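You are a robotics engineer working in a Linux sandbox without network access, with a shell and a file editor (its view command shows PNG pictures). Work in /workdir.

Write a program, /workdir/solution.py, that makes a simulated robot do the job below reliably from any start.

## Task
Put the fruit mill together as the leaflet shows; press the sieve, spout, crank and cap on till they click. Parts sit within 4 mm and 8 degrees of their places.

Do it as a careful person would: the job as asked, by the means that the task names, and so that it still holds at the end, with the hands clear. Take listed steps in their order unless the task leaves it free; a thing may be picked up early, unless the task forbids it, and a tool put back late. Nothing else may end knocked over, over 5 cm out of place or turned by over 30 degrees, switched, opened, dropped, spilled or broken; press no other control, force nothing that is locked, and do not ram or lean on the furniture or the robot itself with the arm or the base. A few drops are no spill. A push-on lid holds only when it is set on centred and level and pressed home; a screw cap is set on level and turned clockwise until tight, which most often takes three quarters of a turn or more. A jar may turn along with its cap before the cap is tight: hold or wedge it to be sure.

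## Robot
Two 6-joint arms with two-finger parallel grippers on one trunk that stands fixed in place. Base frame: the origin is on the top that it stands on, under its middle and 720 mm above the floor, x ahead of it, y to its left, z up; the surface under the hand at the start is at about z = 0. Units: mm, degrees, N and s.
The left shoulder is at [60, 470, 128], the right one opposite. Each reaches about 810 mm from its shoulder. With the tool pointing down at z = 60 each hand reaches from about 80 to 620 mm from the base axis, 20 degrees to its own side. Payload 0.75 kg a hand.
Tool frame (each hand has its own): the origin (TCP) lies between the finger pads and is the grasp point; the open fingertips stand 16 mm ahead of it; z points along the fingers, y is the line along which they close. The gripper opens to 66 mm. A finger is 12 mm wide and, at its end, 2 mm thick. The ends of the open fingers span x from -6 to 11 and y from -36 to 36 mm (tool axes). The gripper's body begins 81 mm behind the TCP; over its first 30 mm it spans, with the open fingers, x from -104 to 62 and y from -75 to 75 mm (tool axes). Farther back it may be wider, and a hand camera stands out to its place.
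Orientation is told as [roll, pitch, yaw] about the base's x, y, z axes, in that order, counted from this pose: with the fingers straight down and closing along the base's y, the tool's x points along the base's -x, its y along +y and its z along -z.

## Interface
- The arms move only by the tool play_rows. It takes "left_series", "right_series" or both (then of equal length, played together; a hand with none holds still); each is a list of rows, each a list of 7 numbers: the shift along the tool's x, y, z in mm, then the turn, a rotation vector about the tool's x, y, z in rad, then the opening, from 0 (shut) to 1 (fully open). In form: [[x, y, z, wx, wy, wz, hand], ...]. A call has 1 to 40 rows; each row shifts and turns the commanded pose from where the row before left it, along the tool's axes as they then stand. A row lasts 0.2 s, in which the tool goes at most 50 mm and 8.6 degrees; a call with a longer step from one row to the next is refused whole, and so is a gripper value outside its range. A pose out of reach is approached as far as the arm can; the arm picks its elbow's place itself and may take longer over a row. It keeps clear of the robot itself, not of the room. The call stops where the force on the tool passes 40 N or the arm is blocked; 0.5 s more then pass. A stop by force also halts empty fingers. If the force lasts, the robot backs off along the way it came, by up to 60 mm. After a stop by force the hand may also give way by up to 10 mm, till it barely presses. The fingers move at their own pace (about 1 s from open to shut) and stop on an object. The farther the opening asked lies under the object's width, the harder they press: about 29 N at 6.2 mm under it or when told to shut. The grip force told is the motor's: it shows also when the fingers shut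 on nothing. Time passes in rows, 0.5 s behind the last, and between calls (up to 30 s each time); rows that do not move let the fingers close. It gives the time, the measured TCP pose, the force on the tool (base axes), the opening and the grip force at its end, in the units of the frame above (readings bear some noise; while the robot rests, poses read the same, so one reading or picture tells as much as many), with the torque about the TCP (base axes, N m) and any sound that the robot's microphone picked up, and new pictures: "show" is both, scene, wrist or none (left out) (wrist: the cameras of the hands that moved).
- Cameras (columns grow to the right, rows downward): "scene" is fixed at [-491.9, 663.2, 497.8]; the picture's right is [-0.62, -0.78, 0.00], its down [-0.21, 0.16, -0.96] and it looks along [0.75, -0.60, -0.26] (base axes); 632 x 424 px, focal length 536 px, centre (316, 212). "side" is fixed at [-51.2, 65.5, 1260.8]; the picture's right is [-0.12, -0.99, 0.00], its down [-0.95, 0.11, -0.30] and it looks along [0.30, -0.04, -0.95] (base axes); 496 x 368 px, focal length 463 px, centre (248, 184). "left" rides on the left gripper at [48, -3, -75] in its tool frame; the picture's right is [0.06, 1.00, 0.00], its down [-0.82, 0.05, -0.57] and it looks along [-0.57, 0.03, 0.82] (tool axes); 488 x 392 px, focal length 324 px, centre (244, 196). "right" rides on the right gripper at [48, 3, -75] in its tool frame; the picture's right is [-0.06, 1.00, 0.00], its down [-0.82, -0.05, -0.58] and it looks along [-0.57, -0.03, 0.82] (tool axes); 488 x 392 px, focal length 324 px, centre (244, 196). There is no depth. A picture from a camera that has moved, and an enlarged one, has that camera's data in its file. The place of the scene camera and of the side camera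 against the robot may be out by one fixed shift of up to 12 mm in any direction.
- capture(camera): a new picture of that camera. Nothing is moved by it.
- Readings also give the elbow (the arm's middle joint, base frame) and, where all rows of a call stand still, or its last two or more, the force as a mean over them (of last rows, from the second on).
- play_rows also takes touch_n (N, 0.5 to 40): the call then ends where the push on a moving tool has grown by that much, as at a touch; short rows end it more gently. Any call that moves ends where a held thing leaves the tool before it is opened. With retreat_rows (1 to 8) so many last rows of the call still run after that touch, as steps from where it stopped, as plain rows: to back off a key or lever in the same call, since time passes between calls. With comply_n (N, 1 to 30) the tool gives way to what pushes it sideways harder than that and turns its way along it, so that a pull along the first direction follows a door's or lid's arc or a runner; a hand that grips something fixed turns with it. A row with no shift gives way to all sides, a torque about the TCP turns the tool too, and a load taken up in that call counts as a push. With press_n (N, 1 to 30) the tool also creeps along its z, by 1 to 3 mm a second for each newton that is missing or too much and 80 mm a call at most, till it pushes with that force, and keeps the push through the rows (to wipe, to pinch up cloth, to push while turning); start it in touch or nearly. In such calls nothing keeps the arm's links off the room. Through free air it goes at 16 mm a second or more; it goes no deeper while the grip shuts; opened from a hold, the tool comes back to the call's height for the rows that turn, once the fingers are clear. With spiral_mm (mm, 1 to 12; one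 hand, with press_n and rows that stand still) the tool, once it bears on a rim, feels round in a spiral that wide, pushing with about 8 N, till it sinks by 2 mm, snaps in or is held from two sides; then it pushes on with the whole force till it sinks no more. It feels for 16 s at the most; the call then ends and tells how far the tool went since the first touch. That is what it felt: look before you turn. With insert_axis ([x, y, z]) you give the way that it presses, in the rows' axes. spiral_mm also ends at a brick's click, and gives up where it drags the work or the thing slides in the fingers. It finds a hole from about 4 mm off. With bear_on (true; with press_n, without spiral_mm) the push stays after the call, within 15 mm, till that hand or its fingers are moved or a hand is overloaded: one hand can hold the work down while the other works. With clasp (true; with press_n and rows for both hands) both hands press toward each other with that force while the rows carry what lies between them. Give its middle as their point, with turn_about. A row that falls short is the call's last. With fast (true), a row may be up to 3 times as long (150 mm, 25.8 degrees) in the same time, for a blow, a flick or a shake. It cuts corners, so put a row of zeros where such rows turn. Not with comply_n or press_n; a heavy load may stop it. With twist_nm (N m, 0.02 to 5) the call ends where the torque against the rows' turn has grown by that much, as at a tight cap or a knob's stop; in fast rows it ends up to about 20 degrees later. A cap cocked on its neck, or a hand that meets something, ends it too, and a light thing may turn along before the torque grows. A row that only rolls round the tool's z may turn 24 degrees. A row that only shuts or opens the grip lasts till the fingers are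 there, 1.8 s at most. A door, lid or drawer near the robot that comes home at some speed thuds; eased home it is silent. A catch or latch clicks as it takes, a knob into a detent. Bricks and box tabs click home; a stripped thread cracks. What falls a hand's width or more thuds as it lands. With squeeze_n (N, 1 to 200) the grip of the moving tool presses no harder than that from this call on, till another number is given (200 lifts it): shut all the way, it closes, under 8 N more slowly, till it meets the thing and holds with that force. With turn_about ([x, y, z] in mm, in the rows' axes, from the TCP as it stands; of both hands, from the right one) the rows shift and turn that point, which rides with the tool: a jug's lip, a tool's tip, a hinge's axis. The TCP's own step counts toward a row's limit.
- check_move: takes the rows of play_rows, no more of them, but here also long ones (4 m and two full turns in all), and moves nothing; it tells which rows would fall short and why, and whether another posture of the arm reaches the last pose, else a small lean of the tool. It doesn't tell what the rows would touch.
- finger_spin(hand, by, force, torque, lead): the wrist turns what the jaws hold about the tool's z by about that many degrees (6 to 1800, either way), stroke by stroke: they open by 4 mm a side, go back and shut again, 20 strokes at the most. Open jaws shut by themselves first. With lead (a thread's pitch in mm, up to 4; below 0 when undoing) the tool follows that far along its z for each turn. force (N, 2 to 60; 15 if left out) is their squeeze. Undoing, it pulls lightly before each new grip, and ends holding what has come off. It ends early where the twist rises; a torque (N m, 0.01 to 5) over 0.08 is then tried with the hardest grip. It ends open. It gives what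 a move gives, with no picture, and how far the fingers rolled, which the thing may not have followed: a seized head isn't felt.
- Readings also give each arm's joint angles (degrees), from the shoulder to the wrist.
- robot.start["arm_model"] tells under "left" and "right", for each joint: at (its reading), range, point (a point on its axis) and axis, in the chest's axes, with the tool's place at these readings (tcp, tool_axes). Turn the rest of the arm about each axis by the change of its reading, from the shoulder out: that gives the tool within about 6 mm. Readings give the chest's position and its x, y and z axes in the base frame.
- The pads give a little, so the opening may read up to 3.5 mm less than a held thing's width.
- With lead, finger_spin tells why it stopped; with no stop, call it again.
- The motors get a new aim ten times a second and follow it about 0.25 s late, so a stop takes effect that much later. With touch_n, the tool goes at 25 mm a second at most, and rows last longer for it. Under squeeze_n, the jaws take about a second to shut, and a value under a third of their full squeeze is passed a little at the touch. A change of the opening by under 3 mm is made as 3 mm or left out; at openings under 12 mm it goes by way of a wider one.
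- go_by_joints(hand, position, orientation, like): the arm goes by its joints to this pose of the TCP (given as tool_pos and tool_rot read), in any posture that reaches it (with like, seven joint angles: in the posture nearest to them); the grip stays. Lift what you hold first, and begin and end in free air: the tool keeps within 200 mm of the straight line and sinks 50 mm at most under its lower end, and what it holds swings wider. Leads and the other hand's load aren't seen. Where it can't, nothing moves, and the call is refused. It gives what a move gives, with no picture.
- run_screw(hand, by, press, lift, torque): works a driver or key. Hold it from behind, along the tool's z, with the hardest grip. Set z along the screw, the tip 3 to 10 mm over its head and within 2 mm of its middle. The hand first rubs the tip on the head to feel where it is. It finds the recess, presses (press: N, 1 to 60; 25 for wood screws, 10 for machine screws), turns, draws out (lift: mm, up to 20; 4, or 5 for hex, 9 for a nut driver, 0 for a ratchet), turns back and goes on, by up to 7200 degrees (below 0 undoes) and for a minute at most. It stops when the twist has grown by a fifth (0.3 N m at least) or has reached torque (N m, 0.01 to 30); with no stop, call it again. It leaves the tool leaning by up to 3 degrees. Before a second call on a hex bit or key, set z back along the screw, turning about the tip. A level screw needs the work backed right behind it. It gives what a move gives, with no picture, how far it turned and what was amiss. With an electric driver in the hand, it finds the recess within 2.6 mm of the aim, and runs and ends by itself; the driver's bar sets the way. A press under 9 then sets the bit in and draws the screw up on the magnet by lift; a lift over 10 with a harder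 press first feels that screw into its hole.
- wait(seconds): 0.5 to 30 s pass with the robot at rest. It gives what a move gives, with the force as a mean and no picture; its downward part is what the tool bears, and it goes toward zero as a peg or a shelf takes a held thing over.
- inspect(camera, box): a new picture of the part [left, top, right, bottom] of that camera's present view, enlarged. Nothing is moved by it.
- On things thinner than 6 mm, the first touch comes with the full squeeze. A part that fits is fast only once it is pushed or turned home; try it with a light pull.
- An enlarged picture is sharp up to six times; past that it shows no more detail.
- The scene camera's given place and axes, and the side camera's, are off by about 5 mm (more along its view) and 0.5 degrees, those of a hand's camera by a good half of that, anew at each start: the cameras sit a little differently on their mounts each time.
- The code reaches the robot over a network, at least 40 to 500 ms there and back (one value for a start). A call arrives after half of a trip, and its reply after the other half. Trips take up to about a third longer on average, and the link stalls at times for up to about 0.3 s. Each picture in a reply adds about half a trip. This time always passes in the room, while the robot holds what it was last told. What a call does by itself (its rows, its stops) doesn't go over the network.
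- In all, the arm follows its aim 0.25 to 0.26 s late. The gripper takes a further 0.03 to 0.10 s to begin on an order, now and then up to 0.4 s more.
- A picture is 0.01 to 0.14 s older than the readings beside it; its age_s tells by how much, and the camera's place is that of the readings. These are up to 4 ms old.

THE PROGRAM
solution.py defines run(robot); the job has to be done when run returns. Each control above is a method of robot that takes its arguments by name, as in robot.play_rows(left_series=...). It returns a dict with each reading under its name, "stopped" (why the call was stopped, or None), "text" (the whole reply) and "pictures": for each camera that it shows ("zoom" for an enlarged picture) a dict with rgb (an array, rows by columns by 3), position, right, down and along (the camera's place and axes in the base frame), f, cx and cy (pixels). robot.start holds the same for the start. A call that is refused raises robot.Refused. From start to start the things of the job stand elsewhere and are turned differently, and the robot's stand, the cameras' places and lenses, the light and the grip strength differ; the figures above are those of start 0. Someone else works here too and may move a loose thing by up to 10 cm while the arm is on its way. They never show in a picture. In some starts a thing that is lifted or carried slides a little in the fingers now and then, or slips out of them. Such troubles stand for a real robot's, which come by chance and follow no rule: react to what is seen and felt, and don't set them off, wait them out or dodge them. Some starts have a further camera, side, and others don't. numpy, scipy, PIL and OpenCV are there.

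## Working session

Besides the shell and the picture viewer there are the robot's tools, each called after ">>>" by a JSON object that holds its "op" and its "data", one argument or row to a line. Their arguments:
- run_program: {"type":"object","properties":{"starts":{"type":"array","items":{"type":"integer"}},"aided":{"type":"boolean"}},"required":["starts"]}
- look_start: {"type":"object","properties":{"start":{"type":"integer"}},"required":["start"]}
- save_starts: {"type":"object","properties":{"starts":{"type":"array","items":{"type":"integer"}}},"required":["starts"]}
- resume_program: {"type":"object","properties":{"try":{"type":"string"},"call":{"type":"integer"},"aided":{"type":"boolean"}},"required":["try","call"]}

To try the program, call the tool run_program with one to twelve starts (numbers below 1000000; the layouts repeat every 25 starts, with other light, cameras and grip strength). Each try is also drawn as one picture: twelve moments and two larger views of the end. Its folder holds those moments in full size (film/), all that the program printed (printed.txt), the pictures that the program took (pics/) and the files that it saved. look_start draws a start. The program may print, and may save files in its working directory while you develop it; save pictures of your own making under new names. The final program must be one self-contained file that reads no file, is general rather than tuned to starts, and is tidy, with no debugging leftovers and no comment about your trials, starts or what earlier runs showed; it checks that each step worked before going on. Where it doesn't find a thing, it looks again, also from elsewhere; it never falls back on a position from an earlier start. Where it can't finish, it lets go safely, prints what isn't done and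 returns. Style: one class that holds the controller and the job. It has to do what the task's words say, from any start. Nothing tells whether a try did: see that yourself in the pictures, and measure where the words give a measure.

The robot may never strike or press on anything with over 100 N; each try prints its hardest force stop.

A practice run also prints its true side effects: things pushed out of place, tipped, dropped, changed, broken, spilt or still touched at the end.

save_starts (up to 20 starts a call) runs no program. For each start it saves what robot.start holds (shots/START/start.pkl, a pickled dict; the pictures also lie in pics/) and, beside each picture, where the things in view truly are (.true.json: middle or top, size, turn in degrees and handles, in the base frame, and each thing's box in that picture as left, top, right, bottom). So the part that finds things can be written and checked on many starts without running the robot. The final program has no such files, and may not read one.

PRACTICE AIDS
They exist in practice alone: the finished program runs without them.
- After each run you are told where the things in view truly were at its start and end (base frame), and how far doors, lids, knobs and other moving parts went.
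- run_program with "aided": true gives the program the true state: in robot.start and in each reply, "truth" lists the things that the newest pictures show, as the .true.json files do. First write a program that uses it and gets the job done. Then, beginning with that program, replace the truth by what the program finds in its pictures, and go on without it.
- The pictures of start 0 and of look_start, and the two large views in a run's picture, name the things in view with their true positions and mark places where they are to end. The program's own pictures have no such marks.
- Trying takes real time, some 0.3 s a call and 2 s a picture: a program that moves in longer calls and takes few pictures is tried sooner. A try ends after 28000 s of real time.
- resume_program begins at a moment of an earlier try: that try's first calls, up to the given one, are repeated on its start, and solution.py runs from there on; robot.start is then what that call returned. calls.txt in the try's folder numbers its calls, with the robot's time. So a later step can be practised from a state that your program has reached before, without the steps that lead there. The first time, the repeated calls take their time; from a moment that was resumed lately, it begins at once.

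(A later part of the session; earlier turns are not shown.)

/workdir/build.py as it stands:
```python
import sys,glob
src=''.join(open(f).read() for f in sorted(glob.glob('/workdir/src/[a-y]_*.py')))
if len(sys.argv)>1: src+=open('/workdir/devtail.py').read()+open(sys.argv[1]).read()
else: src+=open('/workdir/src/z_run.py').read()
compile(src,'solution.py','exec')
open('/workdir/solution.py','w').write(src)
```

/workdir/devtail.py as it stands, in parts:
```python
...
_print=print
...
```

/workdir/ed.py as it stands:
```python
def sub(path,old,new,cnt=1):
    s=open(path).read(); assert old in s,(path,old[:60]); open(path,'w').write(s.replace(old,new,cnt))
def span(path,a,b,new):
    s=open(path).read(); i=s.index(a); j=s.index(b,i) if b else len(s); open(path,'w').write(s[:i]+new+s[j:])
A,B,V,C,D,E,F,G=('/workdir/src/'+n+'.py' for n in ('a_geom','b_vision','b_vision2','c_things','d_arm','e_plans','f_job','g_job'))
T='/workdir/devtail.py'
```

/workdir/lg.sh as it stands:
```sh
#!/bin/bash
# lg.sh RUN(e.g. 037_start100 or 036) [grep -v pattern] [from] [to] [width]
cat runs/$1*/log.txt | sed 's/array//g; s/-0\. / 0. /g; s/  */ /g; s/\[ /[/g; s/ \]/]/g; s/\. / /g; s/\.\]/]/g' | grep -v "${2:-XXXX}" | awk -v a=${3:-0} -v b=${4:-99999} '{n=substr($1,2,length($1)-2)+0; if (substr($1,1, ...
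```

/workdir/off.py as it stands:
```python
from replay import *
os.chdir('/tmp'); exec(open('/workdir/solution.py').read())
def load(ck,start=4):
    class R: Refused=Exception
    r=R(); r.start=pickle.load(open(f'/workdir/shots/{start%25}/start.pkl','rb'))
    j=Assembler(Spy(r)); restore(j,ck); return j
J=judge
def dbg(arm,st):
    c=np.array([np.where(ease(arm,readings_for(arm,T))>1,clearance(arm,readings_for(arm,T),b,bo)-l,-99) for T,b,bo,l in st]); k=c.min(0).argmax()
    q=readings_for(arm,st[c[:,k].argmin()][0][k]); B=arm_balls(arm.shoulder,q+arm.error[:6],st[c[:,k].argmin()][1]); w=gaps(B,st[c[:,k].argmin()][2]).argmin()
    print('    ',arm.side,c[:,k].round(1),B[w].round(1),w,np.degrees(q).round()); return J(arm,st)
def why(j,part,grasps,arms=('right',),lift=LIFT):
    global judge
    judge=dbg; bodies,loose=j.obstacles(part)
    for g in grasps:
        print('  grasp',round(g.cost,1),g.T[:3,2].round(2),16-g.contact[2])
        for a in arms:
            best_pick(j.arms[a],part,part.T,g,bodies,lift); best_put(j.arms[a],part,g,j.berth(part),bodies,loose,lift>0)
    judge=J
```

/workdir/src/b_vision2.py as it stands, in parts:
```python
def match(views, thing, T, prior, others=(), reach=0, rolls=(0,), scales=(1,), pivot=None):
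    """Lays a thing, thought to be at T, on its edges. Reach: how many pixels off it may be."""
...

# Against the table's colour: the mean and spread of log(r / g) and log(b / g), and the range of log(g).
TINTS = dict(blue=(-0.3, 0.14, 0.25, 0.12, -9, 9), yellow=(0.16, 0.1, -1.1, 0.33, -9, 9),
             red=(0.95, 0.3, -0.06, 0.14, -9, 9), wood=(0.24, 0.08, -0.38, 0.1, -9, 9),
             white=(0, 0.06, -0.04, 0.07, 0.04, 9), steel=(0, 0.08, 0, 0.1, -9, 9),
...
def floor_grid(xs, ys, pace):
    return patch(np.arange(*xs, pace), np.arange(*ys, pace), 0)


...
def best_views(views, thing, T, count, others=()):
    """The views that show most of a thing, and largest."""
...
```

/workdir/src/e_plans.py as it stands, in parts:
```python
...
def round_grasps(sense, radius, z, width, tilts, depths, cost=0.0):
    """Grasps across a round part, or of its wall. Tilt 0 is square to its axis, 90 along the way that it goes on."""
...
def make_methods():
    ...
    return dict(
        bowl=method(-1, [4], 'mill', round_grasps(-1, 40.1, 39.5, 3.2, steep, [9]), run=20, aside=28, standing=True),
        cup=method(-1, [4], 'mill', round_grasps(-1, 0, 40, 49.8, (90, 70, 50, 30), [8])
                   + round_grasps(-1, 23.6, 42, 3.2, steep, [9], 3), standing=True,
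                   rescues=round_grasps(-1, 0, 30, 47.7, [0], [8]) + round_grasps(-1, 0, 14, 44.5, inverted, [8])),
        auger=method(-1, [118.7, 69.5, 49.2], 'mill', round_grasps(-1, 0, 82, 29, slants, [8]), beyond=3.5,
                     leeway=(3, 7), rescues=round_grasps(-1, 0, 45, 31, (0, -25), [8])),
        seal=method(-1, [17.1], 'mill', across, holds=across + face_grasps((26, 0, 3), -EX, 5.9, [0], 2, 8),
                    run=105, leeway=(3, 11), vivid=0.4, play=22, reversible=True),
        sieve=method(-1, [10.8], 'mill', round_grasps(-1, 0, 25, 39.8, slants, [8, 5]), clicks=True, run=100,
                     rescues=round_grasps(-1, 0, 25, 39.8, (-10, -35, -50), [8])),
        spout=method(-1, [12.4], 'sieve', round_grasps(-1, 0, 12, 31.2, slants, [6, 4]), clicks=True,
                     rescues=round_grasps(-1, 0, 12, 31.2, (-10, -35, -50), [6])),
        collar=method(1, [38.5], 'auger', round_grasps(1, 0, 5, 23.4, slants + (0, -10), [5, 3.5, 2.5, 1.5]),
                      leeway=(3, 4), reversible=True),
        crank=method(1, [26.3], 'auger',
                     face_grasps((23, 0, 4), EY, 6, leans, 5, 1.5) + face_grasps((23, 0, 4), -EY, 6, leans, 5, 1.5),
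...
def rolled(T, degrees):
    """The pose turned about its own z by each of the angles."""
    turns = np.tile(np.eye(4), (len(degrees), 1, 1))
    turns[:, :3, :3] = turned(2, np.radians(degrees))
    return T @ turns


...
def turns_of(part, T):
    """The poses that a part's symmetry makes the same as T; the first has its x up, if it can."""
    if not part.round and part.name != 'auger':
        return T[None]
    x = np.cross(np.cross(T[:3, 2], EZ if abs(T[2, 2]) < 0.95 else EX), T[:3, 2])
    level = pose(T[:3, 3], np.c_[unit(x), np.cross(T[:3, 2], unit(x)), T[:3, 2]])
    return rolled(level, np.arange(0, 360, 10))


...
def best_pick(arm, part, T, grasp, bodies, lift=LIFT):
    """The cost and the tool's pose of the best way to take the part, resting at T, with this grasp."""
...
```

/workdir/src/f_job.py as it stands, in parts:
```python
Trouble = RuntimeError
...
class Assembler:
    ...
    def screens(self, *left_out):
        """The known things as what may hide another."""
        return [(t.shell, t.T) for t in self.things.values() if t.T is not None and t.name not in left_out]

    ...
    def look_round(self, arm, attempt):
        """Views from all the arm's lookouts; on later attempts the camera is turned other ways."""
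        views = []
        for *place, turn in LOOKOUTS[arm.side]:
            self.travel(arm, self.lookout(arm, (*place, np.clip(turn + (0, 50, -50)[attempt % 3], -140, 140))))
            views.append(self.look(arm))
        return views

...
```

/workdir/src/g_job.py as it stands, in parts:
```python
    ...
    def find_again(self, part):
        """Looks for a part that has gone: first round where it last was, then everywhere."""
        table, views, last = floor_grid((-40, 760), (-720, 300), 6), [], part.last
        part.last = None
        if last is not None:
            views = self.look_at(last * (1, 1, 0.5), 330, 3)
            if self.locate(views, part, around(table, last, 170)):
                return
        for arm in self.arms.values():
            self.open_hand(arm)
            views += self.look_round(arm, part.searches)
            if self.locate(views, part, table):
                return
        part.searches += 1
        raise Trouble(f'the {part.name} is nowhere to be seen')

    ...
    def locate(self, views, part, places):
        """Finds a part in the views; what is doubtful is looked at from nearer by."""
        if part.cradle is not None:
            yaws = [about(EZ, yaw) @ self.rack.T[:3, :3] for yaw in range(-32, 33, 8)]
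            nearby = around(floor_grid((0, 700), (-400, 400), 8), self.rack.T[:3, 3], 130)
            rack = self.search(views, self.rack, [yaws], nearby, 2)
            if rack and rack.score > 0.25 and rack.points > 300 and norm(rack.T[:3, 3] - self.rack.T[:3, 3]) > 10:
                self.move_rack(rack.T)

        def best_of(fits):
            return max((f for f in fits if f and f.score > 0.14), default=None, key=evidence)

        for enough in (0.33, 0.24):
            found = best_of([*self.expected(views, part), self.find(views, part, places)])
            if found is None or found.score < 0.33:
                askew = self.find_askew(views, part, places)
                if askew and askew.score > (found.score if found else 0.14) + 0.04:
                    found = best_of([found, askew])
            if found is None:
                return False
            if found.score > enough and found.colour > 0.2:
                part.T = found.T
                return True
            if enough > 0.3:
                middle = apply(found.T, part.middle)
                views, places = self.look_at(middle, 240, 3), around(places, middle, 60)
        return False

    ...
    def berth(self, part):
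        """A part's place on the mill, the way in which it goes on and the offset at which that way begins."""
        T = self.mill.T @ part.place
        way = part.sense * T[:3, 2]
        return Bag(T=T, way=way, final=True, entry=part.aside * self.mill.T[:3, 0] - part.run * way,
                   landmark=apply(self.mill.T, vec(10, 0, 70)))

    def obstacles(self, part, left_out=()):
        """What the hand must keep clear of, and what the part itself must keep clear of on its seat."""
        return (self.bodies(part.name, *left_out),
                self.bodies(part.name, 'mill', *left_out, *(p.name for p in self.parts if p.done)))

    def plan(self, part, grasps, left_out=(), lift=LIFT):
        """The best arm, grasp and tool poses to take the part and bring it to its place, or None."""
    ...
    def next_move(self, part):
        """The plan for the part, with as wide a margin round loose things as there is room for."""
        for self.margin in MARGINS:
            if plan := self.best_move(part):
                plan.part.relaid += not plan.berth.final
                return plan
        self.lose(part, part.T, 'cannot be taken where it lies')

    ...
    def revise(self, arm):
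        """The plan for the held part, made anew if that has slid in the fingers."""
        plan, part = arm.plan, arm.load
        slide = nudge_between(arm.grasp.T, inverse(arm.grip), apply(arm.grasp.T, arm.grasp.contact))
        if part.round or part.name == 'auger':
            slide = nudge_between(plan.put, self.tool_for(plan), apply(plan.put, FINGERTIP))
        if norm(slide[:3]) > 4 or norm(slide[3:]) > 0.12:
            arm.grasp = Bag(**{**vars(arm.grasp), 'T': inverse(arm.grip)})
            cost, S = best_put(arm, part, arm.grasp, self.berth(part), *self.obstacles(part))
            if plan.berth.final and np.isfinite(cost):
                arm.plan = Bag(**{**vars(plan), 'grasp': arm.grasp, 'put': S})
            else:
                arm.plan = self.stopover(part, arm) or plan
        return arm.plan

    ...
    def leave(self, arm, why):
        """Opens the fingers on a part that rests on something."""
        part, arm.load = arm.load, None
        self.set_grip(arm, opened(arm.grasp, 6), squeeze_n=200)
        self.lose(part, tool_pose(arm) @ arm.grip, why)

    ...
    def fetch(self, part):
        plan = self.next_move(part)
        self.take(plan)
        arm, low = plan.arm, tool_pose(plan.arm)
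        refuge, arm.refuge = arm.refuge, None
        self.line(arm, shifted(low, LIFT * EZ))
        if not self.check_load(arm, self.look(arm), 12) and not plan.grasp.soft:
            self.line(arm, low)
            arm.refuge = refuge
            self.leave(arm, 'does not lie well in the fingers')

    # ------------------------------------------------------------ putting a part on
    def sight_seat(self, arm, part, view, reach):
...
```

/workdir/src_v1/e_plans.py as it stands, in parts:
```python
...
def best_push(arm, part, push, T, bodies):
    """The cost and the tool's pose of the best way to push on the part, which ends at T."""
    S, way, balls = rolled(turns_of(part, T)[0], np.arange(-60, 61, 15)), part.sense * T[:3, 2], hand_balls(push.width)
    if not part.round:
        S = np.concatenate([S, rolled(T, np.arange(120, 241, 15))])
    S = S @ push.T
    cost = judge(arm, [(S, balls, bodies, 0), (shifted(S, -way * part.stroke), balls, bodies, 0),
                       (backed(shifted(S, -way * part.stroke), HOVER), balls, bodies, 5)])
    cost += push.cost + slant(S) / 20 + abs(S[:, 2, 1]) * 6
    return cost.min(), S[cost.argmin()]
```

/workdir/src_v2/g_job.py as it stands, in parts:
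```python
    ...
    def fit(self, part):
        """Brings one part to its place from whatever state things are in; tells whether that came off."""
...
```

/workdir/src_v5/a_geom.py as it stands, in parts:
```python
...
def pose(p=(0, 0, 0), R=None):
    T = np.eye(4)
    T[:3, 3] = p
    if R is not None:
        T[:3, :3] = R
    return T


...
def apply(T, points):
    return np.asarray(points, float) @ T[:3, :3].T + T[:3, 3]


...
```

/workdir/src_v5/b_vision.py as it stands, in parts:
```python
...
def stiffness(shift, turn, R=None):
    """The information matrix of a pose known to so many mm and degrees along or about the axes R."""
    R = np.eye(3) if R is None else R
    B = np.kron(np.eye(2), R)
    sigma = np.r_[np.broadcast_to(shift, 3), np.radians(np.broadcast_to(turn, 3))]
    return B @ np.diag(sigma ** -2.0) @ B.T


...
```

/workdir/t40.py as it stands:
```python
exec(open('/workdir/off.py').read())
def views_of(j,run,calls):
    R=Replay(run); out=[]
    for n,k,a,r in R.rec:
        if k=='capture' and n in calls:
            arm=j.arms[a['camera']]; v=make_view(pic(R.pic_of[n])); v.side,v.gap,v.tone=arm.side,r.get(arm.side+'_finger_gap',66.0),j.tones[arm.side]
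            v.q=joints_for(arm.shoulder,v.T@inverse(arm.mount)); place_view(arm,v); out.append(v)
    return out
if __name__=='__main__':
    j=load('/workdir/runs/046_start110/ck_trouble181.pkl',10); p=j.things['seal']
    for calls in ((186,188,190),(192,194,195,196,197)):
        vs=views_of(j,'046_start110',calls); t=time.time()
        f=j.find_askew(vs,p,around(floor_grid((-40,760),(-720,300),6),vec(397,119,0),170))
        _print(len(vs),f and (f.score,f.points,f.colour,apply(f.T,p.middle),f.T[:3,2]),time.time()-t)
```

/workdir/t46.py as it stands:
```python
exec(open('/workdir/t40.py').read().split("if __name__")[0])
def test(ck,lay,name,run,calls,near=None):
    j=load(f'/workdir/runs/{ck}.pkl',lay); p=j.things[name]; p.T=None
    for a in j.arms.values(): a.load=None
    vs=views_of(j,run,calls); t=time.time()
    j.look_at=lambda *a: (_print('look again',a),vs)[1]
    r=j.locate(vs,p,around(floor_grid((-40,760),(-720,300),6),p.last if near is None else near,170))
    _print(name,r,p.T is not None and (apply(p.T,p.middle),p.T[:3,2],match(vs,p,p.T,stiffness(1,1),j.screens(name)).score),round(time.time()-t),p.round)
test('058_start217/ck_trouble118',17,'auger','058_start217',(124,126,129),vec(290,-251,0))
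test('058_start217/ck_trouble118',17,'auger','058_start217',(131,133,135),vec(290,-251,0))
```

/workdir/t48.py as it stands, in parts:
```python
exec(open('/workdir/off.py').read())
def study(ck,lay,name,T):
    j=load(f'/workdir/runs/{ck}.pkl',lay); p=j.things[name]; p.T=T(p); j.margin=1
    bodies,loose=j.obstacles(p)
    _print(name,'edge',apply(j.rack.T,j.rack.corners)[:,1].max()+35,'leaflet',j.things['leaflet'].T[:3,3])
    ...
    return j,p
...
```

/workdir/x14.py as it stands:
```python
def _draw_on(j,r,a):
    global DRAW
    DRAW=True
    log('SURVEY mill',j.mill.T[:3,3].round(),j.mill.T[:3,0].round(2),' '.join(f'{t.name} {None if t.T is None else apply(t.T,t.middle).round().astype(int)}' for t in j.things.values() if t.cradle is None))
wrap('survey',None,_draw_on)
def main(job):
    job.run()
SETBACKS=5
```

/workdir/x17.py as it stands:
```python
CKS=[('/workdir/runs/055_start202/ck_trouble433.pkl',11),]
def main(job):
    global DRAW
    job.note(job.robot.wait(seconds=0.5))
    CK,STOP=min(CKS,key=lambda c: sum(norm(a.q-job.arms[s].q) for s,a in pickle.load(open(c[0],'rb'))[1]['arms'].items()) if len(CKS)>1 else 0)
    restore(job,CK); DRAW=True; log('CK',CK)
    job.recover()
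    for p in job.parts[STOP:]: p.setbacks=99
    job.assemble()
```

```bash
cd /workdir && cat > e1.py <<'E'
from ed import *
sub(V,'''

# Against the table's colour''','''

def match_thread(views, thing, found, others):
    """Betters the fit of a thing that has a thread, by trying it turned about its axis."""
    if not any(solid.kind == 'cord' for solid in thing.solids):
        return found
    prior = stiffness((4, 4, 8), 3, found.T[:3, :3])
    fits = [match(views, thing, T, prior, others, 6) for T in rolled(found.T, range(0, 360, 30))]
    return Bag(**vars(max(fits, key=lambda fit: fit.score)), colour=found.colour)


# Against the table's colour''')
sub(G,'''            if found is None:
                return False
            if found.score > enough''','''            if found is None:
                return False
            others = self.screens(part.name)
            found = match_thread(best_views(views, part, found.T, 3, others), part, found, others)
            if found.score > enough''')
sub(G,"if part.round or part.name == 'auger':","if part.round:")
sub(E,"if not part.round and part.name != 'auger':","if not part.round:")
sub(G,'''        part.last = None
        if last is not None:
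''','''        part.last, part.searches = None, part.searches + 1
        if last is not None and part.searches % 2:
''')
sub(G,"views += self.look_round(arm, part.searches)","views += self.look_round(arm, part.searches // 2)")
sub(G,'''        part.searches += 1
        raise Trouble(f'the {part.name} is nowhere''','''        raise Trouble(f'the {part.name} is nowhere''')
sub(G,'''        """Looks for a part that has gone: first round where it last was, then everywhere."""''',
'''        """Looks for a part that has gone: round where it last was, unless that has just misled; then everywhere."""''')
sub(G,'''            self.leave(arm, 'does not lie well in the fingers')
''','''            self.leave(arm, 'does not lie well in the fingers')
        plan.part.searches = 0
''')
E
python3 e1.py && python3 build.py x14.py && python3 t46.py; grep -n "def rolled" src/*.py
```

```text
look again (array([ 200.15, -166.62,   16.45]), 240, 3)
auger True (array([ 200.14, -166.63,   16.42]), array([ 0.33, -0.95, -0.01]), np.float64(0.2778473727380407)) 14 True
look again (array([ 199.76, -166.79,   15.51]), 240, 3)
auger True (array([ 199.76, -166.79,   15.51]), array([ 0.33, -0.94,  0.04]), np.float64(0.28241199809758794)) 11 True
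src/e_plans.py:120:def rolled(T, degrees):
```

```bash
cd /workdir && cat > e1.py <<'E'
from ed import *
sub(G,'''        table, views, last = floor_grid((-40, 760), (-720, 300), 6), [], part.last
        part.last, part.searches = None, part.searches + 1
        if last is not None and part.searches % 2:
''','''        table, views, last, attempt = floor_grid((-40, 760), (-720, 300), 6), [], part.last, part.searches
        part.last, part.searches = None, attempt + 1
        if last is not None and attempt % 2 == 0:
''')
sub(G,"views += self.look_round(arm, part.searches // 2)","views += self.look_round(arm, attempt)")
E
python3 e1.py && python3 build.py x14.py && sed -i 's/bodies,loose,lift>0)/bodies,loose,None)/' off.py && python3 t48.py 2>&1 | tail -30; cat p2.py; cat src/d_arm.py | sed -n 1,110p
```

```text
spout edge 149.4373045598087 leaflet [ 634.84 -214.92    1.18]
right [np.float64(inf), np.float64(inf), np.float64(inf), np.float64(inf), np.float64(inf), np.float64(inf), np.float64(inf), np.float64(inf), np.float64(inf), np.float64(inf), np.float64(inf), np.float64(inf), np.float64(inf), np.float64(inf), np.float64(inf), np.float64(inf), np.float64(inf), np.float64(inf), np.float64(inf), np.float64(inf), np.float64(inf), np.float64(inf), np.float64(inf), np.float64(inf), np.float64(inf), np.float64(inf)]
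left [np.float64(inf), np.float64(inf), np.float64(inf), np.float64(inf), np.float64(inf), np.float64(inf), np.float64(inf), np.float64(inf), np.float64(inf), np.float64(inf), np.float64(inf), np.float64(inf), np.float64(inf), np.float64(inf), np.float64(inf), np.float64(inf), np.float64(inf), np.float64(inf), np.float64(inf), np.float64(inf), np.float64(inf), np.float64(inf), np.float64(inf), np.float64(inf), np.float64(inf), np.float64(inf)]
  grasp 0.0 [-0.87 -0.   -0.5 ] 6.0
     left [-99. -99. -99. -99. -99.] [516.2 198.1  87.4  14. ] 101 [-34.  73.  12. -16. 121. 151.]
     left [-99. -99. -99. -99. -99. -99.] [127.  269.9 165.   38. ] 118 [ -71.   69.   12.   10.  126. -155.]
  grasp 8.0 [-0.87 -0.   -0.5 ] 6.0
     left [-99. -99. -99. -99. -99.] [517.6 199.7  84.2  14. ] 100 [-34.  73.  12. -16. 120. -29.]
     left [-99. -99. -99. -99. -99. -99.] [126.6 269.7 164.1  38. ] 118 [-71.  69.  12.  10. 126.  24.]
  grasp 1.2 [-0.77 -0.   -0.64] 6.0
     left [-99. -99. -99. -99. -99.] [507.  209.   78.2  14. ] 101 [-33.  74.  12. -22. 128. 149.]
     left [-99. -99. -99. -99. -99. -99.] [139.3 225.3 166.2  38. ] 119 [ -72.   70.   12.   15.  134. -153.]
  grasp 0.0 [-0.98  0.    0.17] 6.0
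     left [-24.9 -25.4 -20.  -15.6 -24.6] [509.3 160.3 108.2  14. ] 92 [-41.  51.  49.   4.  71. 148.]
     left [-99. -99. -99. -99. -99. -99.] [137.  276.1 176.7  38. ] 118 [ -68.   65.   12.   -5.   92. -157.]
  grasp 8.0 [-0.98  0.    0.17] 6.0
     left [-30.3 -30.8 -25.5 -21.4 -31.7] [204.6 346.1 226.3  38. ] 118 [-40.  51.  37.   4.  82. -30.]
     left [-99. -99. -99. -99. -99. -99.] [136.4 275.9 176.6  38. ] 118 [-68.  65.  12.  -5.  92.  22.]
seal edge 184.1122857390781 leaflet [ 606.91 -149.08    0.2 ]
right [np.float64(inf), np.float64(inf), np.float64(inf), np.float64(inf), np.float64(inf), np.float64(inf), np.float64(inf), np.float64(inf), np.float64(inf), np.float64(inf), np.float64(inf), np.float64(inf), np.float64(inf), np.float64(inf)]
left [np.float64(inf), np.float64(inf), np.float64(inf), np.float64(inf), np.float64(inf), np.float64(inf), np.float64(inf), np.float64(inf), np.float64(inf), np.float64(inf), np.float64(inf), np.float64(inf), np.float64(inf), np.float64(inf)]
exec(open('/workdir/p1.py').read().split("if __name__")[0])
j=truejob(4); rng=np.random.default_rng(1)
for name in sys.argv[1].split(','):
    part=j.things[name]; idx=[p.name for p in j.parts].index(name); keep=[(p.T,p.done) for p in j.parts]
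    for w,turns in enumerate(resting_turns(part)):
        res=[]
        for trial in range(int(sys.argv[2])):
            for p,(T,d) in zip(j.parts,keep): p.T,p.done,p.relaid=T,d,False
            for p in j.parts[:idx]: p.T,p.done=j.berth(p).T,True
            while True:
                spot=vec(rng.uniform(150,500),rng.uniform(-450,-20),0); R=turns[rng.integers(len(turns))]
                T=pose(spot-EZ*(part.corners@R[2]).min()-vec(1,1,0)*(R@part.middle),R); j.margin=1
                if gaps(moved(T,part.balls),j.bodies(name),table=False).min()>8: break
            part.T=T; s=''; t=time.time()
            for n in range(4):
                try: p=j.next_move(part)
                except Trouble: s+='NONE'; break
                s+=(p.part.name[:3] if p.part is not part else '')+f'{p.cost:.0f}'+('' if p.berth.final else '>'); p.part.T=p.berth.T
                if p.berth.final: break
            res.append(s+(f'({time.time()-t:.0f}s)' if time.time()-t>15 else ''))
        _print(name,w,'z',turns[0][:,2].round(2),' '.join(res),flush=True)
    for p,(T,d) in zip(j.parts,keep): p.T,p.done=T,d


# ---------------------------------------------------------------- the arms (lengths in mm, joints in rad)
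SIDES = ('right', 'left')
DOWN = np.diag([-1.0, 1, -1])
FLANGE = np.array([[0, 0, 1], [0, 1, 0], [-1, 0, 0.0]])
UPPER_ARM, FOREARM, HAND = vec(60, 0, 300), 300.0, 199.7
RANGES = dict(right=np.radians([[-62, -100, 20, -168, 10, -168], [76, 66, 174, 168, 123, 168]]),
              left=np.radians([[-76, -100, 20, -168, 10, -168], [62, 66, 174, 168, 123, 168]]))
FINGERTIP = vec(3, 0, 16)
WIDEST = 66.0
SLACK = np.radians([0.05, 0.8, 0.4, 0.05, 0.1, 0])  # how far friction keeps each joint behind its command
STIFFNESS = vec(2.3, 2.8, 4.5, 0.8, 1.5, 0.4) * np.degrees(1000)  # N mm / rad
SHAKE = np.radians([0, 0, 0, 0, 0, 1.5])  # a flick of the wrist makes the motors take up a small change of aim


def turned(axis, a):
    c, s = np.cos(a), np.sin(a)
    i, j = (axis + 1) % 3, (axis + 2) % 3
    R = np.zeros(np.shape(a) + (3, 3))
    R[..., axis, axis], R[..., i, i], R[..., j, j], R[..., j, i], R[..., i, j] = 1, c, c, s, -s
    return R


def chain(shoulder, q):
    """The tool's pose, and a point and the direction of each joint's axis. q may be a stack."""
    q = np.moveaxis(np.asarray(q, float), -1, 0)
    R1 = turned(2, q[0])
    R2 = R1 @ turned(1, q[1])
    R3 = R2 @ turned(1, q[2] - np.pi / 2)
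    R5 = R3 @ turned(0, q[3]) @ turned(1, q[4])
    elbow = shoulder + R2 @ UPPER_ARM
    wrist = elbow + FOREARM * R3[..., 0]
    T = np.zeros(q.shape[1:] + (4, 4))
    T[..., :3, :3], T[..., :3, 3], T[..., 3, 3] = R5 @ turned(0, q[5]) @ FLANGE, wrist + HAND * R5[..., 0], 1
    base = shoulder + 0 * elbow
    return (T, np.stack([base, base, elbow, wrist, wrist, wrist], -2),
            np.stack([R1[..., 2], R1[..., 1], R1[..., 1], R3[..., 0], R5[..., 1], R5[..., 0]], -2))


def joints_for(shoulder, T):
    """The joint angles for a pose or a stack of poses; the arm is stretched where it can't reach."""
    w = T[..., :3, 3] - HAND * T[..., :3, 2] - shoulder
    a, b, crook = norm(UPPER_ARM), FOREARM, np.arctan2(UPPER_ARM[0], UPPER_ARM[2])
    d = np.linalg.norm(w, axis=-1).clip(10, a + b - 1e-3)
    q0 = np.arctan2(w[..., 1], w[..., 0])
    lean = np.arctan2(np.hypot(w[..., 0], w[..., 1]), w[..., 2])
    q1 = lean - np.arccos((a * a + d * d - b * b) / (2 * a * d)) - crook
    q2 = np.pi - np.arccos((a * a + b * b - d * d) / (2 * a * b)) + crook
    W = np.swapaxes(turned(2, q0) @ turned(1, q1 + q2 - np.pi / 2), -1, -2) @ T[..., :3, :3] @ FLANGE.T
    return np.stack([q0, q1, q2, np.arctan2(W[..., 1, 0], -W[..., 2, 0]), np.arccos(W[..., 0, 0].clip(-1, 1)),
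                     np.arctan2(W[..., 0, 1], W[..., 0, 2])], -1)


def jacobian(shoulder, q, point):
    """The shift of a point on the tool, and the tool's turn, for each joint."""
    _, points, axes = chain(shoulder, q)
    return np.c_[cross(axes, point - points), axes].T


def ease(arm, q):
    """How far the joints are from their limits, in degrees."""
    lowest, highest = RANGES[arm.side]
    return np.degrees(np.minimum(q - lowest, highest - q).min(-1))


def heading(yaw, tilt=0.0):
    """The tool's axes with the camera facing yaw, the fingers tilted that way from straight down."""
    return about(EZ, yaw) @ about(EY, -tilt) @ DOWN


def read_pose(reply, side):
    R = Rotation.from_euler('xyz', reply[side + '_tool_rot'], degrees=True).as_matrix()
    return pose(reply[side + '_tool_pos'], R @ DOWN)


def between(A, B, share):
    step = nudge_between(A, B, A[:3, 3])
    return nudge(step * share, A[:3, 3]) @ A


def finger_hull(gap, sign, sections, swell=0.0, **options):
    """Sections: z, the two ends in x, and the inner and outer face from where the fingertip lies."""
    tip = gap / 2 - 1.3 * (1 - gap / WIDEST)
    return hull([(x, sign * (tip + y), z + swell) for z, x0, x1, y0, y1 in sections
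                 for x in (x0 - swell, x1 + swell) for y in (y0 - swell, y1 + swell)], **options)


FINGER_END = [(16, -1.8, 8.2, 0.3, 1.9), (-28, -18.3, 16.9, 5.1, 22.8)]
FINGER_ROOT = [FINGER_END[1], (-40, -27, 27, 6, 27), (-52, -27, 27, 7, 27), (-72, -20, 20, 7, 27)]


def hand_balls(gap):
    """Balls that fill the gripper, in the tool frame."""
    sections = np.array(FINGER_END + FINGER_ROOT[1:])[::-1]
    balls = []
    for z in (15.2, 13.3, 11, 8, 4.5, 0, -5, -11, -18, -26, -35, -46, -60):
        x0, x1, y0, y1 = (np.interp(z, sections[:, 0], column) for column in sections.T[1:])
        r = (y1 - y0) / 2
        for x in np.linspace(x0 + r, x1 - r, 4 if z > -6 else 3):
            balls += [(x, sign * (gap / 2 + y0 + r - 0.3), z, r) for sign in (1, -1)]
    balls += [(x, y, -86, 14) for x in (-8, 8) for y in range(-64, 65, 16)]
    balls += [(53, 0, -83, 11), (35, 0, -86, 6), (-10, 0, -115, 30), (-100, 0, -114, 27), (-78, 0, -121, 27),
              (-52, 0, -124, 16), (0, 0, -155, 36), (0, 0, -200, 40)]
    return np.array(balls, float)


def arm_balls(shoulder, q, carried):
    """Balls that fill the arm's links and what rides on the tool."""
    T, points, _ = chain(shoulder, q)
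```

```bash
cd /workdir && cat mk.sh; cat > e1.py <<'E'
from ed import *
sub(E,'''                    run=105, leeway=(3, 11), vivid=0.4, play=22, reversible=True),''','''                    rescues=round_grasps(-1, 26, 4, 3.5, steep, [2.5], 12), run=105, leeway=(3, 11), vivid=0.4, play=22,
                    reversible=True),''')
E
python3 e1.py && python3 build.py x14.py && cat > t48.py <<'E'
exec(open('/workdir/off.py').read())
def study(ck,lay,name,T):
    j=load(f'/workdir/runs/{ck}.pkl',lay); p=j.things[name]; p.T=T(p); j.margin=1
    bodies,loose=j.obstacles(p)
    _print(name,'edge',apply(j.rack.T,j.rack.corners)[:,1].max()+35,'leaflet',j.things['leaflet'].T[:3,3])
    for a in j.arms.values():
        _print(a.side,[float(round(best_pick(a,p,p.T,g,bodies)[0],1)) for g in p.grasps+p.rescues])
    return j,p
j,p=study('058_start221/ck_trouble207',21,'seal',lambda p:pose((491,-88,0)))
pl=j.next_move(p); _print(pl.cost,pl.arm.side,pl.berth.T.round(1))
E
python3 t48.py; ls runs/058_start221/*.pkl; ./lg.sh 058_start221 "match\|tint" | tail -30
```

```text
#!/bin/bash
# mk.sh RUN/ck STOP [RUN/ck STOP ...]
s="CKS=["; while [ $# -gt 0 ]; do s="$s('/workdir/runs/$1.pkl',$2),"; shift; shift; done
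( echo "$s]"; cat x16.py ) > x17.py
python3 build.py x17.py
seal edge 184.1122857390781 leaflet [ 606.91 -149.08    0.2 ]
right [inf, inf, inf, inf, inf, inf, inf, inf, inf, inf, inf, inf, inf, inf, 3.5, 3.5, inf, inf, inf, inf, inf, inf, inf, inf]
left [inf, inf, inf, inf, inf, inf, inf, inf, inf, inf, inf, inf, inf, inf, inf, inf, inf, inf, inf, inf, inf, inf, inf, inf]
30.399528095541733 right [[   1.    0.    0.  210.]
 [   0.    1.    0. -120.]
 [   0.    0.    1.    0.]
 [   0.    0.    0.    1.]]
runs/058_start221/ck_auger.pkl
runs/058_start221/ck_bowl.pkl
runs/058_start221/ck_cup.pkl
runs/058_start221/ck_survey.pkl
runs/058_start221/ck_trouble164.pkl
runs/058_start221/ck_trouble200.pkl
runs/058_start221/ck_trouble207.pkl
runs/058_start221/ck_trouble211.pkl
runs/058_start221/ck_trouble215.pkl
runs/058_start221/ck_trouble220.pkl
runs/058_start221/ck_trouble59.pkl
runs/058_start221/rec.pkl
runs/058_start221/start.pkl
[193] grip 0 -> 25.1 9.8
[198] REPLY None heard: thud
[200] DROP seal from [441 -122 169] truth [491.0, -88.0, 3.0] 180
[200] TROUBLE test drop seal 
[200] checkpoint trouble200
[201] grip 0 -> 0.0 21.9
[202] TROUBLE the seal is not in the fingers 
[203] grip 66.0 -> 65.5 0.1
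[203] FIND AGAIN seal [443.67 -132.96 172.37]
[207] FOUND seal [493 -92 3] [0 0.01 1]
[207] truth [491.0, -88.0, 3.0] 180
[207] TROUBLE the seal cannot be taken where it lies 
[207] checkpoint trouble207
[207] FIND AGAIN seal [493.31 -92.47 3.08]
[211] FOUND seal [493 -91 4] [-0.01 0 1]
[211] truth [491.0, -88.0, 3.0] 180
[211] TROUBLE the seal cannot be taken where it lies 
[211] checkpoint trouble211
[211] FIND AGAIN seal [493.03 -90.56 4.44]
[215] FOUND seal [492 -92 0] [-0.02 0.01 1]
[215] truth [491.0, -88.0, 3.0] 180
[215] TROUBLE the seal cannot be taken where it lies 
[215] checkpoint trouble215
[215] FIND AGAIN seal [491.9 -91.78 0.22]
[215] RESTATE [-0.1 -2.3 0.5 0 -0.3 -0.3] False
[216] restated [0 -0.9 0.5 0.1 -0.5 0]
[220] FOUND seal [494 -91 2] [0 -0.02 1]
[220] truth [491.0, -88.0, 3.0] 180
[220] TROUBLE the seal cannot be taken where it lies 
[220] checkpoint trouble220
```

```bash
cd /workdir && cat x16.py; ./mk.sh 058_start221/ck_trouble207 5; cat devtail.py | head -80
```

```text
def main(job):
    global DRAW
    job.note(job.robot.wait(seconds=0.5))
    CK,STOP=min(CKS,key=lambda c: sum(norm(a.q-job.arms[s].q) for s,a in pickle.load(open(c[0],'rb'))[1]['arms'].items()) if len(CKS)>1 else 0)
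    restore(job,CK); DRAW=True; log('CK',CK)
    job.recover()
    for p in job.parts[STOP:]: p.setbacks=99
    job.assemble()

import pickle,traceback,os,time
np.set_printoptions(precision=2,suppress=True,linewidth=200)
LOG=open('log.txt','w')
def log(*a): print(f'[{Spy.n}]',*a,file=LOG,flush=True)
class Spy:
    n=0; rec=[]; truth={}
    def __init__(s,r): s._r=r; s.start=r.start if 'scene' in r.start.get('pictures',{}) and 'arm_model' in r.start and 'left' in r.start['pictures'] else pickle.load(open('/workdir/shots/4/start.pkl','rb')); s.Refused=r.Refused; s.see(r.start)
    def see(s,r):
        for t in r.get('truth') or []: Spy.truth[t['name']]=t
    def __getattr__(s,k):
        def f(**kw):
            r=getattr(s._r,k)(**kw); Spy.n+=1; s.see(r)
            Spy.rec.append((Spy.n,k,{a:b for a,b in kw.items() if 'series' not in a},{a:b for a,b in r.items() if a not in('pictures','truth')}))
            extra=[l for l in r['text'].split('\n') if not l.startswith(('time:','left_','right_','chest')) and 'joints allow' not in l and 'stops so far' not in l]
            if k not in('capture','check_move') and (r['stopped'] or extra): log('REPLY',r['stopped'],' | '.join(extra)[:400])
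            return r
        return f
def checkpoint(job,tag):
    pickle.dump((Spy.n,{k:v for k,v in vars(job).items() if k!='robot' and not callable(v)}),open(f'ck_{tag}.pkl','wb')); log('checkpoint',tag)
def restore(job,path):
    Spy.n,d=pickle.load(open(path,'rb'))
    fresh={p.name:vars(p) for p in job.parts}
    mill=vars(job.mill); vars(job).update(d); job.mill.solids=job.mill.shell=mill['solids']
    for p in job.parts: vars(p).update({k:v for k,v in fresh[p.name].items() if k not in('T','done','clicked','last','presses','relaid') or k not in vars(p)})
    for t in (job.mill,job.rack): t.middle=t.middle
    job.sounds=[]; job.margin=MARGINS[0]; job.table=job.table if job.table is not None else ConvexHull(np.vstack([apply(t.T,t.corners) for t in job.things.values() if t.T is not None]+[a.shoulder for a in job.arms.values()])[:,:2]).equations; job.survey=lambda a: None
    for a in job.arms.values():
        if a.load is not None: a.load=job.things[a.load.name]
        vars(a).setdefault('shunned',[]); vars(a).setdefault('adrift',False)
def draw(view,edges,tag,scale=2):
    im=np.ascontiguousarray(cv2.resize(view.rgb,None,fx=scale,fy=scale,interpolation=cv2.INTER_CUBIC))
    for e in edges:
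        if len(e.P):
            for (u,v),s in zip((project(view,e.P)[0]+0.5)*scale-0.5,backing(view,e)):
                cv2.circle(im,(int(round(u*8)),int(round(v*8))),8,(0,255,0) if s>0.25 else (255,0,255),-1,cv2.LINE_AA,3)
    cv2.imwrite(f'o_{Spy.n:04d}_{tag}.jpg',im[...,::-1])
_match=match
def match(views,thing,T,prior,others=(),*a,**k):
    f=_match(views,thing,T,prior,others,*a,**k)
    if not hasattr(thing,'name'): thing.name='loaded'
    if DRAW and views:
        d=nudge_between(T,f.T,f.pivot)
        log('  match',thing.name,round(f.score,2),f.points,d[:3].round(1),np.degrees(d[3:]).round(1))
        draw(views[0],[visible_edges(views[0],[(thing.solids,f.T)],others)],thing.name)
    return f
DRAW=False
def run(robot):
    pickle.dump(robot.start,open('start.pkl','wb')); spy=Spy(robot); job=Assembler(spy); t0=time.time()
    try: main(job)
    except Exception: tb=traceback.format_exc(); log(tb); print(tb[-120:])
    pickle.dump(Spy.rec,open('rec.pkl','wb')); print('calls',Spy.n,'real',round(time.time()-t0))
_approach=Assembler.approach; _arrive=Assembler.arrive; MISS=[]
def arrive(self,arm,path,gain=1.0):
    _arrive(self,arm,path,gain); MISS.append(self.offset(arm,path[-1]))
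def approach(self,arm,T,way,*a,**k):
    MISS.clear(); r=_approach(self,arm,T,way,*a,**k)
    log('  approach',' '.join(f'{norm(m-way*(m@way)):.1f}/{m@way:.1f}' for m in MISS)); return r
Assembler.approach=approach; Assembler.arrive=arrive
_grip=Assembler.set_grip
def set_grip(self,arm,gap,**o):
    _grip(self,arm,gap,**o); log('  grip',round(gap,1),'->',arm.gap,self.reply[arm.side+'_gripper_force'])
Assembler.set_grip=set_grip
def describe(job,part,p):
    if p is None: return f'{part.name}: no plan'
    part=p.part; G=p.put if p.pick is None else part.T@p.pick
    return f'{part.name}: {p.arm.side} cost {p.cost:.1f} g{p.grasp.cost:.1f} w{p.grasp.width} d{16-p.grasp.contact[2]:.1f} pick z{G[:3,2].round(1)} x{G[:3,0].round(1)} put z{p.put[:3,2].round(1)} x{p.put[:3,0].round(1)}'+('' if p.berth.final else f' STATION {p.berth.T[:3,3].round()} z{p.berth.T[:3,2].round(1)}')
def where(job,arm,S,tag=''):
    """error of the held part's lead in the mill frame"""
    R=job.mill.T[:3,:3]; T=tool_pose(arm); p=arm.load
    e=(apply(T@arm.grip,p.lead)-apply(S@arm.grip,p.lead))@R; a=np.degrees(rotvec(T[:3,:3]@S[:3,:3].T))@R
    c=chain(arm.shoulder,joints_for(arm.shoulder,arm.aim)+arm.error[:6])[0]
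    log(tag,'at',e.round(1),'rot',a.round(1),'aim',((c[:3,3]-T[:3,3])@R).round(1),'F',(arm.force@R).round(0),'gap',arm.gap)

def snap(job,arm,tag):
    v=job.look(arm); cv2.imwrite(f's_{Spy.n:04d}_{tag}.jpg',v.rgb[::-1,::-1,::-1]); return v

def wrap(name,before=None,after=None):
    f=getattr(Assembler,name)
    def g(self,*a,**k):
```

>>> {"op": "resume_program", "data": {
  "try": "058_start221",
  "call": 207
}}

```text
start 221: the program ran to its end; ended at 741 s after 95 calls; force stops 0; side effects: none; picture: runs/059_start221/film.png
truly, at the start (base frame, mm): pulp bowl middle [222.0, -405.0, 24.0], turned -24.0 degrees; peel cup middle [219.0, -216.0, 26.0], turned -94.0 degrees; auger middle [199.0, 31.0, 40.0], turned -92.0 degrees; mill seal middle [364.0, 116.0, 40.0], turned -9.0 degrees; brass collar middle [352.0, 60.0, 40.0], turned -120.0 degrees; hopper middle [576.0, -560.0, 31.0], turned 168.0 degrees; pusher middle [453.0, -381.0, 49.0], turned -145.0 degrees; cone sieve middle [275.0, 86.0, 40.0], turned 92.0 degrees; peel spout middle [282.0, -15.0, 40.0], turned 92.0 degrees; crank middle [409.0, -11.0, 41.0], turned 4.0 degrees; crank cap middle [431.0, 75.0, 40.0], turned 97.0 degrees; drain disc middle [330.0, 322.0, 13.0], turned -90.0 degrees; spindle middle [335.0, 207.0, 65.0], turned -90.0 degrees; press handle middle [415.0, 312.0, 17.0], turned -90.0 degrees; press basket middle [295.0, 687.0, 38.0], turned -90.0 degrees; washer middle [245.0, 267.0, 19.0], turned -90.0 degrees
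truly, at the end (base frame, mm): pulp bowl middle [355.0, -264.0, 32.0], turned 85.0 degrees; peel cup middle [355.0, -341.0, 34.0], turned -144.0 degrees; auger middle [355.0, -205.0, 104.0], turned -94.0 degrees; mill seal middle [355.0, -216.0, 104.0], turned -180.0 degrees; brass collar middle [352.0, 60.0, 40.0], turned -33.0 degrees; hopper middle [576.0, -560.0, 31.0], turned 168.0 degrees; pusher middle [453.0, -381.0, 49.0], turned -145.0 degrees; cone sieve middle [355.0, -264.0, 105.0], turned 14.0 degrees; peel spout middle [282.0, -15.0, 40.0], turned 95.0 degrees; crank middle [409.0, -10.0, 41.0], turned 4.0 degrees; crank cap middle [431.0, 75.0, 40.0], turned -86.0 degrees; hopper holder middle [465.0, -480.0, 11.0], turned -89.0 degrees; leaflet middle [616.0, -162.0, 133.0], turned -89.0 degrees; washer middle [245.0, 332.0, 19.0], turned -90.0 degrees; drying rack middle [326.0, 38.0, 17.0], turned -86.0 degrees; drain disc middle [330.0, 322.0, 13.0], turned -90.0 degrees
calls 301 real 121
```

```bash
cd /workdir && ./lg.sh 059_start221 "tint\|approach\|match" | head -50; python3 build.py x14.py; cat p1.py | head -40; nproc
```

```text
[207] CK /workdir/runs/058_start221/ck_trouble207.pkl
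[207] checkpoint trouble207
[207] FIND AGAIN seal [493.31 -92.47 3.08]
[211] FOUND seal [493 -91 5] [-0.01 0.01 1]
[211] seal: right cost 29.4 g12.0 w3.5 d2.5 pick z[0 0 -1] x[0.9 -0.3 0] put z[0 0 -1] x[-0.6 0.8 0] STATION [210 -120 0] z[0 0 1]
[212] grip 21.5 -> 21.9 0.1
[226] grip 0 -> 3.9 27.7
[229] PUT seal [210 -120 0]
[236] grip 10.5 -> 11.1 0.5
[238] grip 66.0 -> 65.7 0.1
[239] seal: right cost 11.5 g5.0 w55.6 d4.0 pick z[-0.2 0.6 -0.8] x[-0.3 0.7 0.6] put z[0 0.8 -0.6] x[0 -0.6 -0.8]
[240] grip 66.0 -> 65.7 0.1
[248] grip 0 -> 24.8 10.7
[251] PUT seal final
[254] to go 101.3
[256] to go 23.4
[259] to go 10.3
[259] engaged 17.1 at [10.3 0 0] rot [0.2 -0.2 1.1] aim [-2.7 3.6 1.2] F [2 -5 0] gap 53.2
[260] seated at [1.2 -1.3 -0.1] rot [0 0.2 0] aim [-4.9 2.5 2.7] F [8 -9 2] gap 53.2
[261] grip 62.6 -> 63.2 0.1
[263] grip 66.0 -> 66.0 0.2
[264] SITS seal True [-0.2 1.6 0.6] False
[264] checkpoint seal
[264] sieve: right cost 3.1 g0.0 w39.8 d8.0 pick z[0 0.5 -0.9] x[0 -0.9 -0.5] put z[0 0.5 -0.9] x[0 -0.9 -0.5]
[265] grip 57.8 -> 58.0 0.1
[274] grip 0 -> 39.0 27.9
[277] PUT sieve final
[279] to go 97.4
[283] to go 18.2
[286] to go 3.7
[286] engaged 10.8 at [3.7 0 0] rot [-0.3 -0.2 -0.2] aim [-2.6 2.9 1.9] F [4 -6 -1] gap 39.0
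[296] REPLY None heard: snap
[297] press 0 1 3 5 5 12 13 19 20 19! -2 side [-1.1 -4.8] drag 6
[297] after at [0.6 0.9 -0.9] rot [-0.1 -0.1 -0.3] aim [-2.6 0.2 5.4] F [-2 1 -2] gap 39.0
[297] seated at [0.5 0 -0.4] rot [-0.1 -0.1 -0.3] aim [-2.6 0.2 5.4] F [-2 1 -2] gap 39.0
[298] grip 46.8 -> 47.1 0.1
[300] grip 66.0 -> 66.0 0.0
[301] SITS sieve True [0.5 0.2 0.2] True
[301] checkpoint sieve
exec(open('/workdir/off.py').read())
L=pickle.load(open('/workdir/layouts.pkl','rb'))
NM=dict(bowl='pulp bowl',cup='peel cup',auger='auger',seal='mill seal',collar='brass collar',hopper='hopper',pusher='pusher',sieve='cone sieve',spout='peel spout',crank='crank',cap='crank cap')
def truejob(k):
    class R: Refused=Exception
    r=R(); r.start=pickle.load(open(f'/workdir/shots/{k}/start.pkl','rb')); j=Assembler(Spy(r)); d=L[k]
    vs=[make_view(r.start['pictures'][c]) for c in ('scene','side') if c in r.start['pictures']]
    j.mill.T=max((pose((x,y,0),about(EZ,-90)) for x in (305,355,405) for y in (-78,-128,-178,-228,-278)),key=lambda T:sum(match([v],j.mill,T,stiffness(8,1),(),8).score for v in vs))
    j.things['leaflet'].T=pose(j.mill.T[:3,3]+(262,-25,0))
    if 'hopper holder' in d: h=d['hopper holder']; j.things['holder'].T=pose((*h['centre'][:2],0),about(EZ,h['yaw']))
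    ps=[p for p in j.parts if p.cradle is not None and NM[p.name] in d and p.name!='crank']
    a=np.array([apply(p.cradle,p.middle)[:2] for p in ps]); b=np.array([d[NM[p.name]]['centre'][:2] for p in ps])
    a0,b0=a-a.mean(0),b-b.mean(0); R_=about(EZ,np.degrees(np.arctan2((a0[:,0]*b0[:,1]-a0[:,1]*b0[:,0]).sum(),(a0*b0).sum())))
    j.rack.T=pose(np.r_[b.mean(0)-R_[:2,:2]@a.mean(0),0],R_)
    for p in j.parts:
        if p.cradle is not None: p.T=j.rack.T@p.cradle; continue
        t=d[NM[p.name]]; R_=np.eye(3)
        if t['tilt']>5: R_=about(EZ,TILTDIR.get((k,p.name),t['yaw']))@resting_turns(p)[1][0]
        c=np.array(t['centre']); z0=0 if t['tilt']>5 else round(c[2]-p.middle[2])
        p.T=pose(np.r_[(c-R_@p.middle)[:2],z0-(p.corners@R_[2]).min()],R_)
    j.fixtures=make_fixtures(j.arms,j.rack)
    j.table=ConvexHull(np.vstack([apply(t.T,t.corners if t.place is None else [t.middle]) for t in j.things.values() if t.T is not None]+[a.shoulder+band(50,[0]) for a in j.arms.values()])[:,:2]).equations
    for a in j.arms.values(): a.q=j.lookout(a,HOME)
    return j
TILTDIR={}
def simulate(j,only=None,verbose=False):
    out=[]
    for part in j.parts:
        for n in range(5):
            if only and part.name not in only: part.T=j.berth(part).T; part.done=True; break
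            t=time.time()
            try: p=j.next_move(part)
            except Trouble: out.append(f'{part.name}:NONE'); part.T=j.berth(part).T; part.done=True; break
            if verbose: _print(describe(j,part,p),j.margin)
            s=f"{p.part.name[:3]}{'L' if p.arm.side=='left' else ''}{p.cost:.0f}"+(f'm{j.margin}' if j.margin<MARGINS[0] else '')+('' if p.berth.final else f'>{p.berth.T[0,3]:.0f},{p.berth.T[1,3]:.0f}')+(f'({time.time()-t:.0f}s)' if time.time()-t>6 else '')
            if p.cost>9 or not p.berth.final or j.margin<MARGINS[0] or part.name in('hopper','pusher'): out.append(s)
            p.part.T=p.berth.T
            if p.berth.final: part.done=True; break
    return ' '.join(out)
if __name__=='__main__' and len(sys.argv)>1:
2
```

```bash
cd /workdir && (timeout 550 python3 p2.py crank 8 > /tmp/p2a.txt 2>&1 & timeout 550 python3 p2.py collar,cap,spout,seal 8 > /tmp/p2b.txt 2>&1; wait); cat /tmp/p2a.txt /tmp/p2b.txt; grep -h "DROP \|FOUND crank" runs/*/log.txt | grep -i "crank\|bowl"
```

```text
crank 0 z [-0.58 -0.08  0.81] NONE NONE NONE NONE NONE NONE NONE NONE
crank 1 z [-0.56  0.23  0.8 ] NONE NONE NONE NONE NONE NONE NONE NONE
crank 2 z [0. 1. 0.] 15>7 13 9 9 hop4>7 12 hop4>7 10
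crank 3 z [ 0. -1.  0.] 16>11 7 7 7 16>11 7 15>9 12
crank 4 z [ 0.13  0.   -0.99] 20>13 NONE NONE 16>11 NONE NONE hop4>19>7 NONE
collar 0 z [1. 0. 0.] pus9>7 7 7 14 8 12 12>7 hop4>8
collar 1 z [ 0.  0. -1.] hop4>13>7 13>7 13>7 13>7 hop4>27>18 13>7 hop4>13>7 18
cap 0 z [0. 0. 1.] pus9>13>4 13>4 12>4 12>4 16>4 hop4>11>4 hop4>11>4 13>4
cap 1 z [1. 0. 0.] 16 4 12>4 10 pus9>4 4 5 hop4>6
cap 2 z [ 0.  0. -1.] 11>4 11>4 11>4 30>16 11>4 12>4 11>4 11>4
spout 0 z [0. 0. 1.] hop4>7 7 8 hop4>7 7 hop4>7 8 8
spout 1 z [1. 0. 0.] 4 4 10 3 6 3 3 hop4>5
spout 2 z [ 0.96  0.   -0.26] 10 9 7>3 10 8 6 7 16
spout 3 z [ 0.  0. -1.] 14>6 15>4 14>6 14>6 15>4 15>4 15>4 hop4>12>3
seal 0 z [0. 0. 1.] 15 15 15 15 15 19 15 17
[359] FOUND crank [301. -61.   2.] [ 0.21 -0.98 -0.03]
[403] FOUND crank [361. -55.  72.] [-0. -1.  0.]
[348] FOUND crank [ 359. -101.   72.] [-0. -1.  0.]
[322] FOUND crank [265. -68.  19.] [ 0.87 -0.5   0.01]
[79] DROP bowl from [ 355. -289.   26.] truth [317.0, -398.0, 29.0] 11
[59] DROP bowl from [ 311. -358.   49.] truth [159.0, -359.0, 36.0] 68
[365] DROP crank from [ 349. -128.  110.] truth [373.0, -111.0, 19.0] 90
[375] FOUND crank [ 370. -114.   18.] [-0.03 -1.   -0.02]
[57] DROP bowl from [ 316. -341.   32.] truth [334.0, -338.0, 36.0] 9
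[383] DROP crank from [ 308. -135.  107.] truth [302.0, -112.0, 19.0] 90
[393] FOUND crank [ 303. -110.   19.] [-0.09 -1.   -0.03]
```

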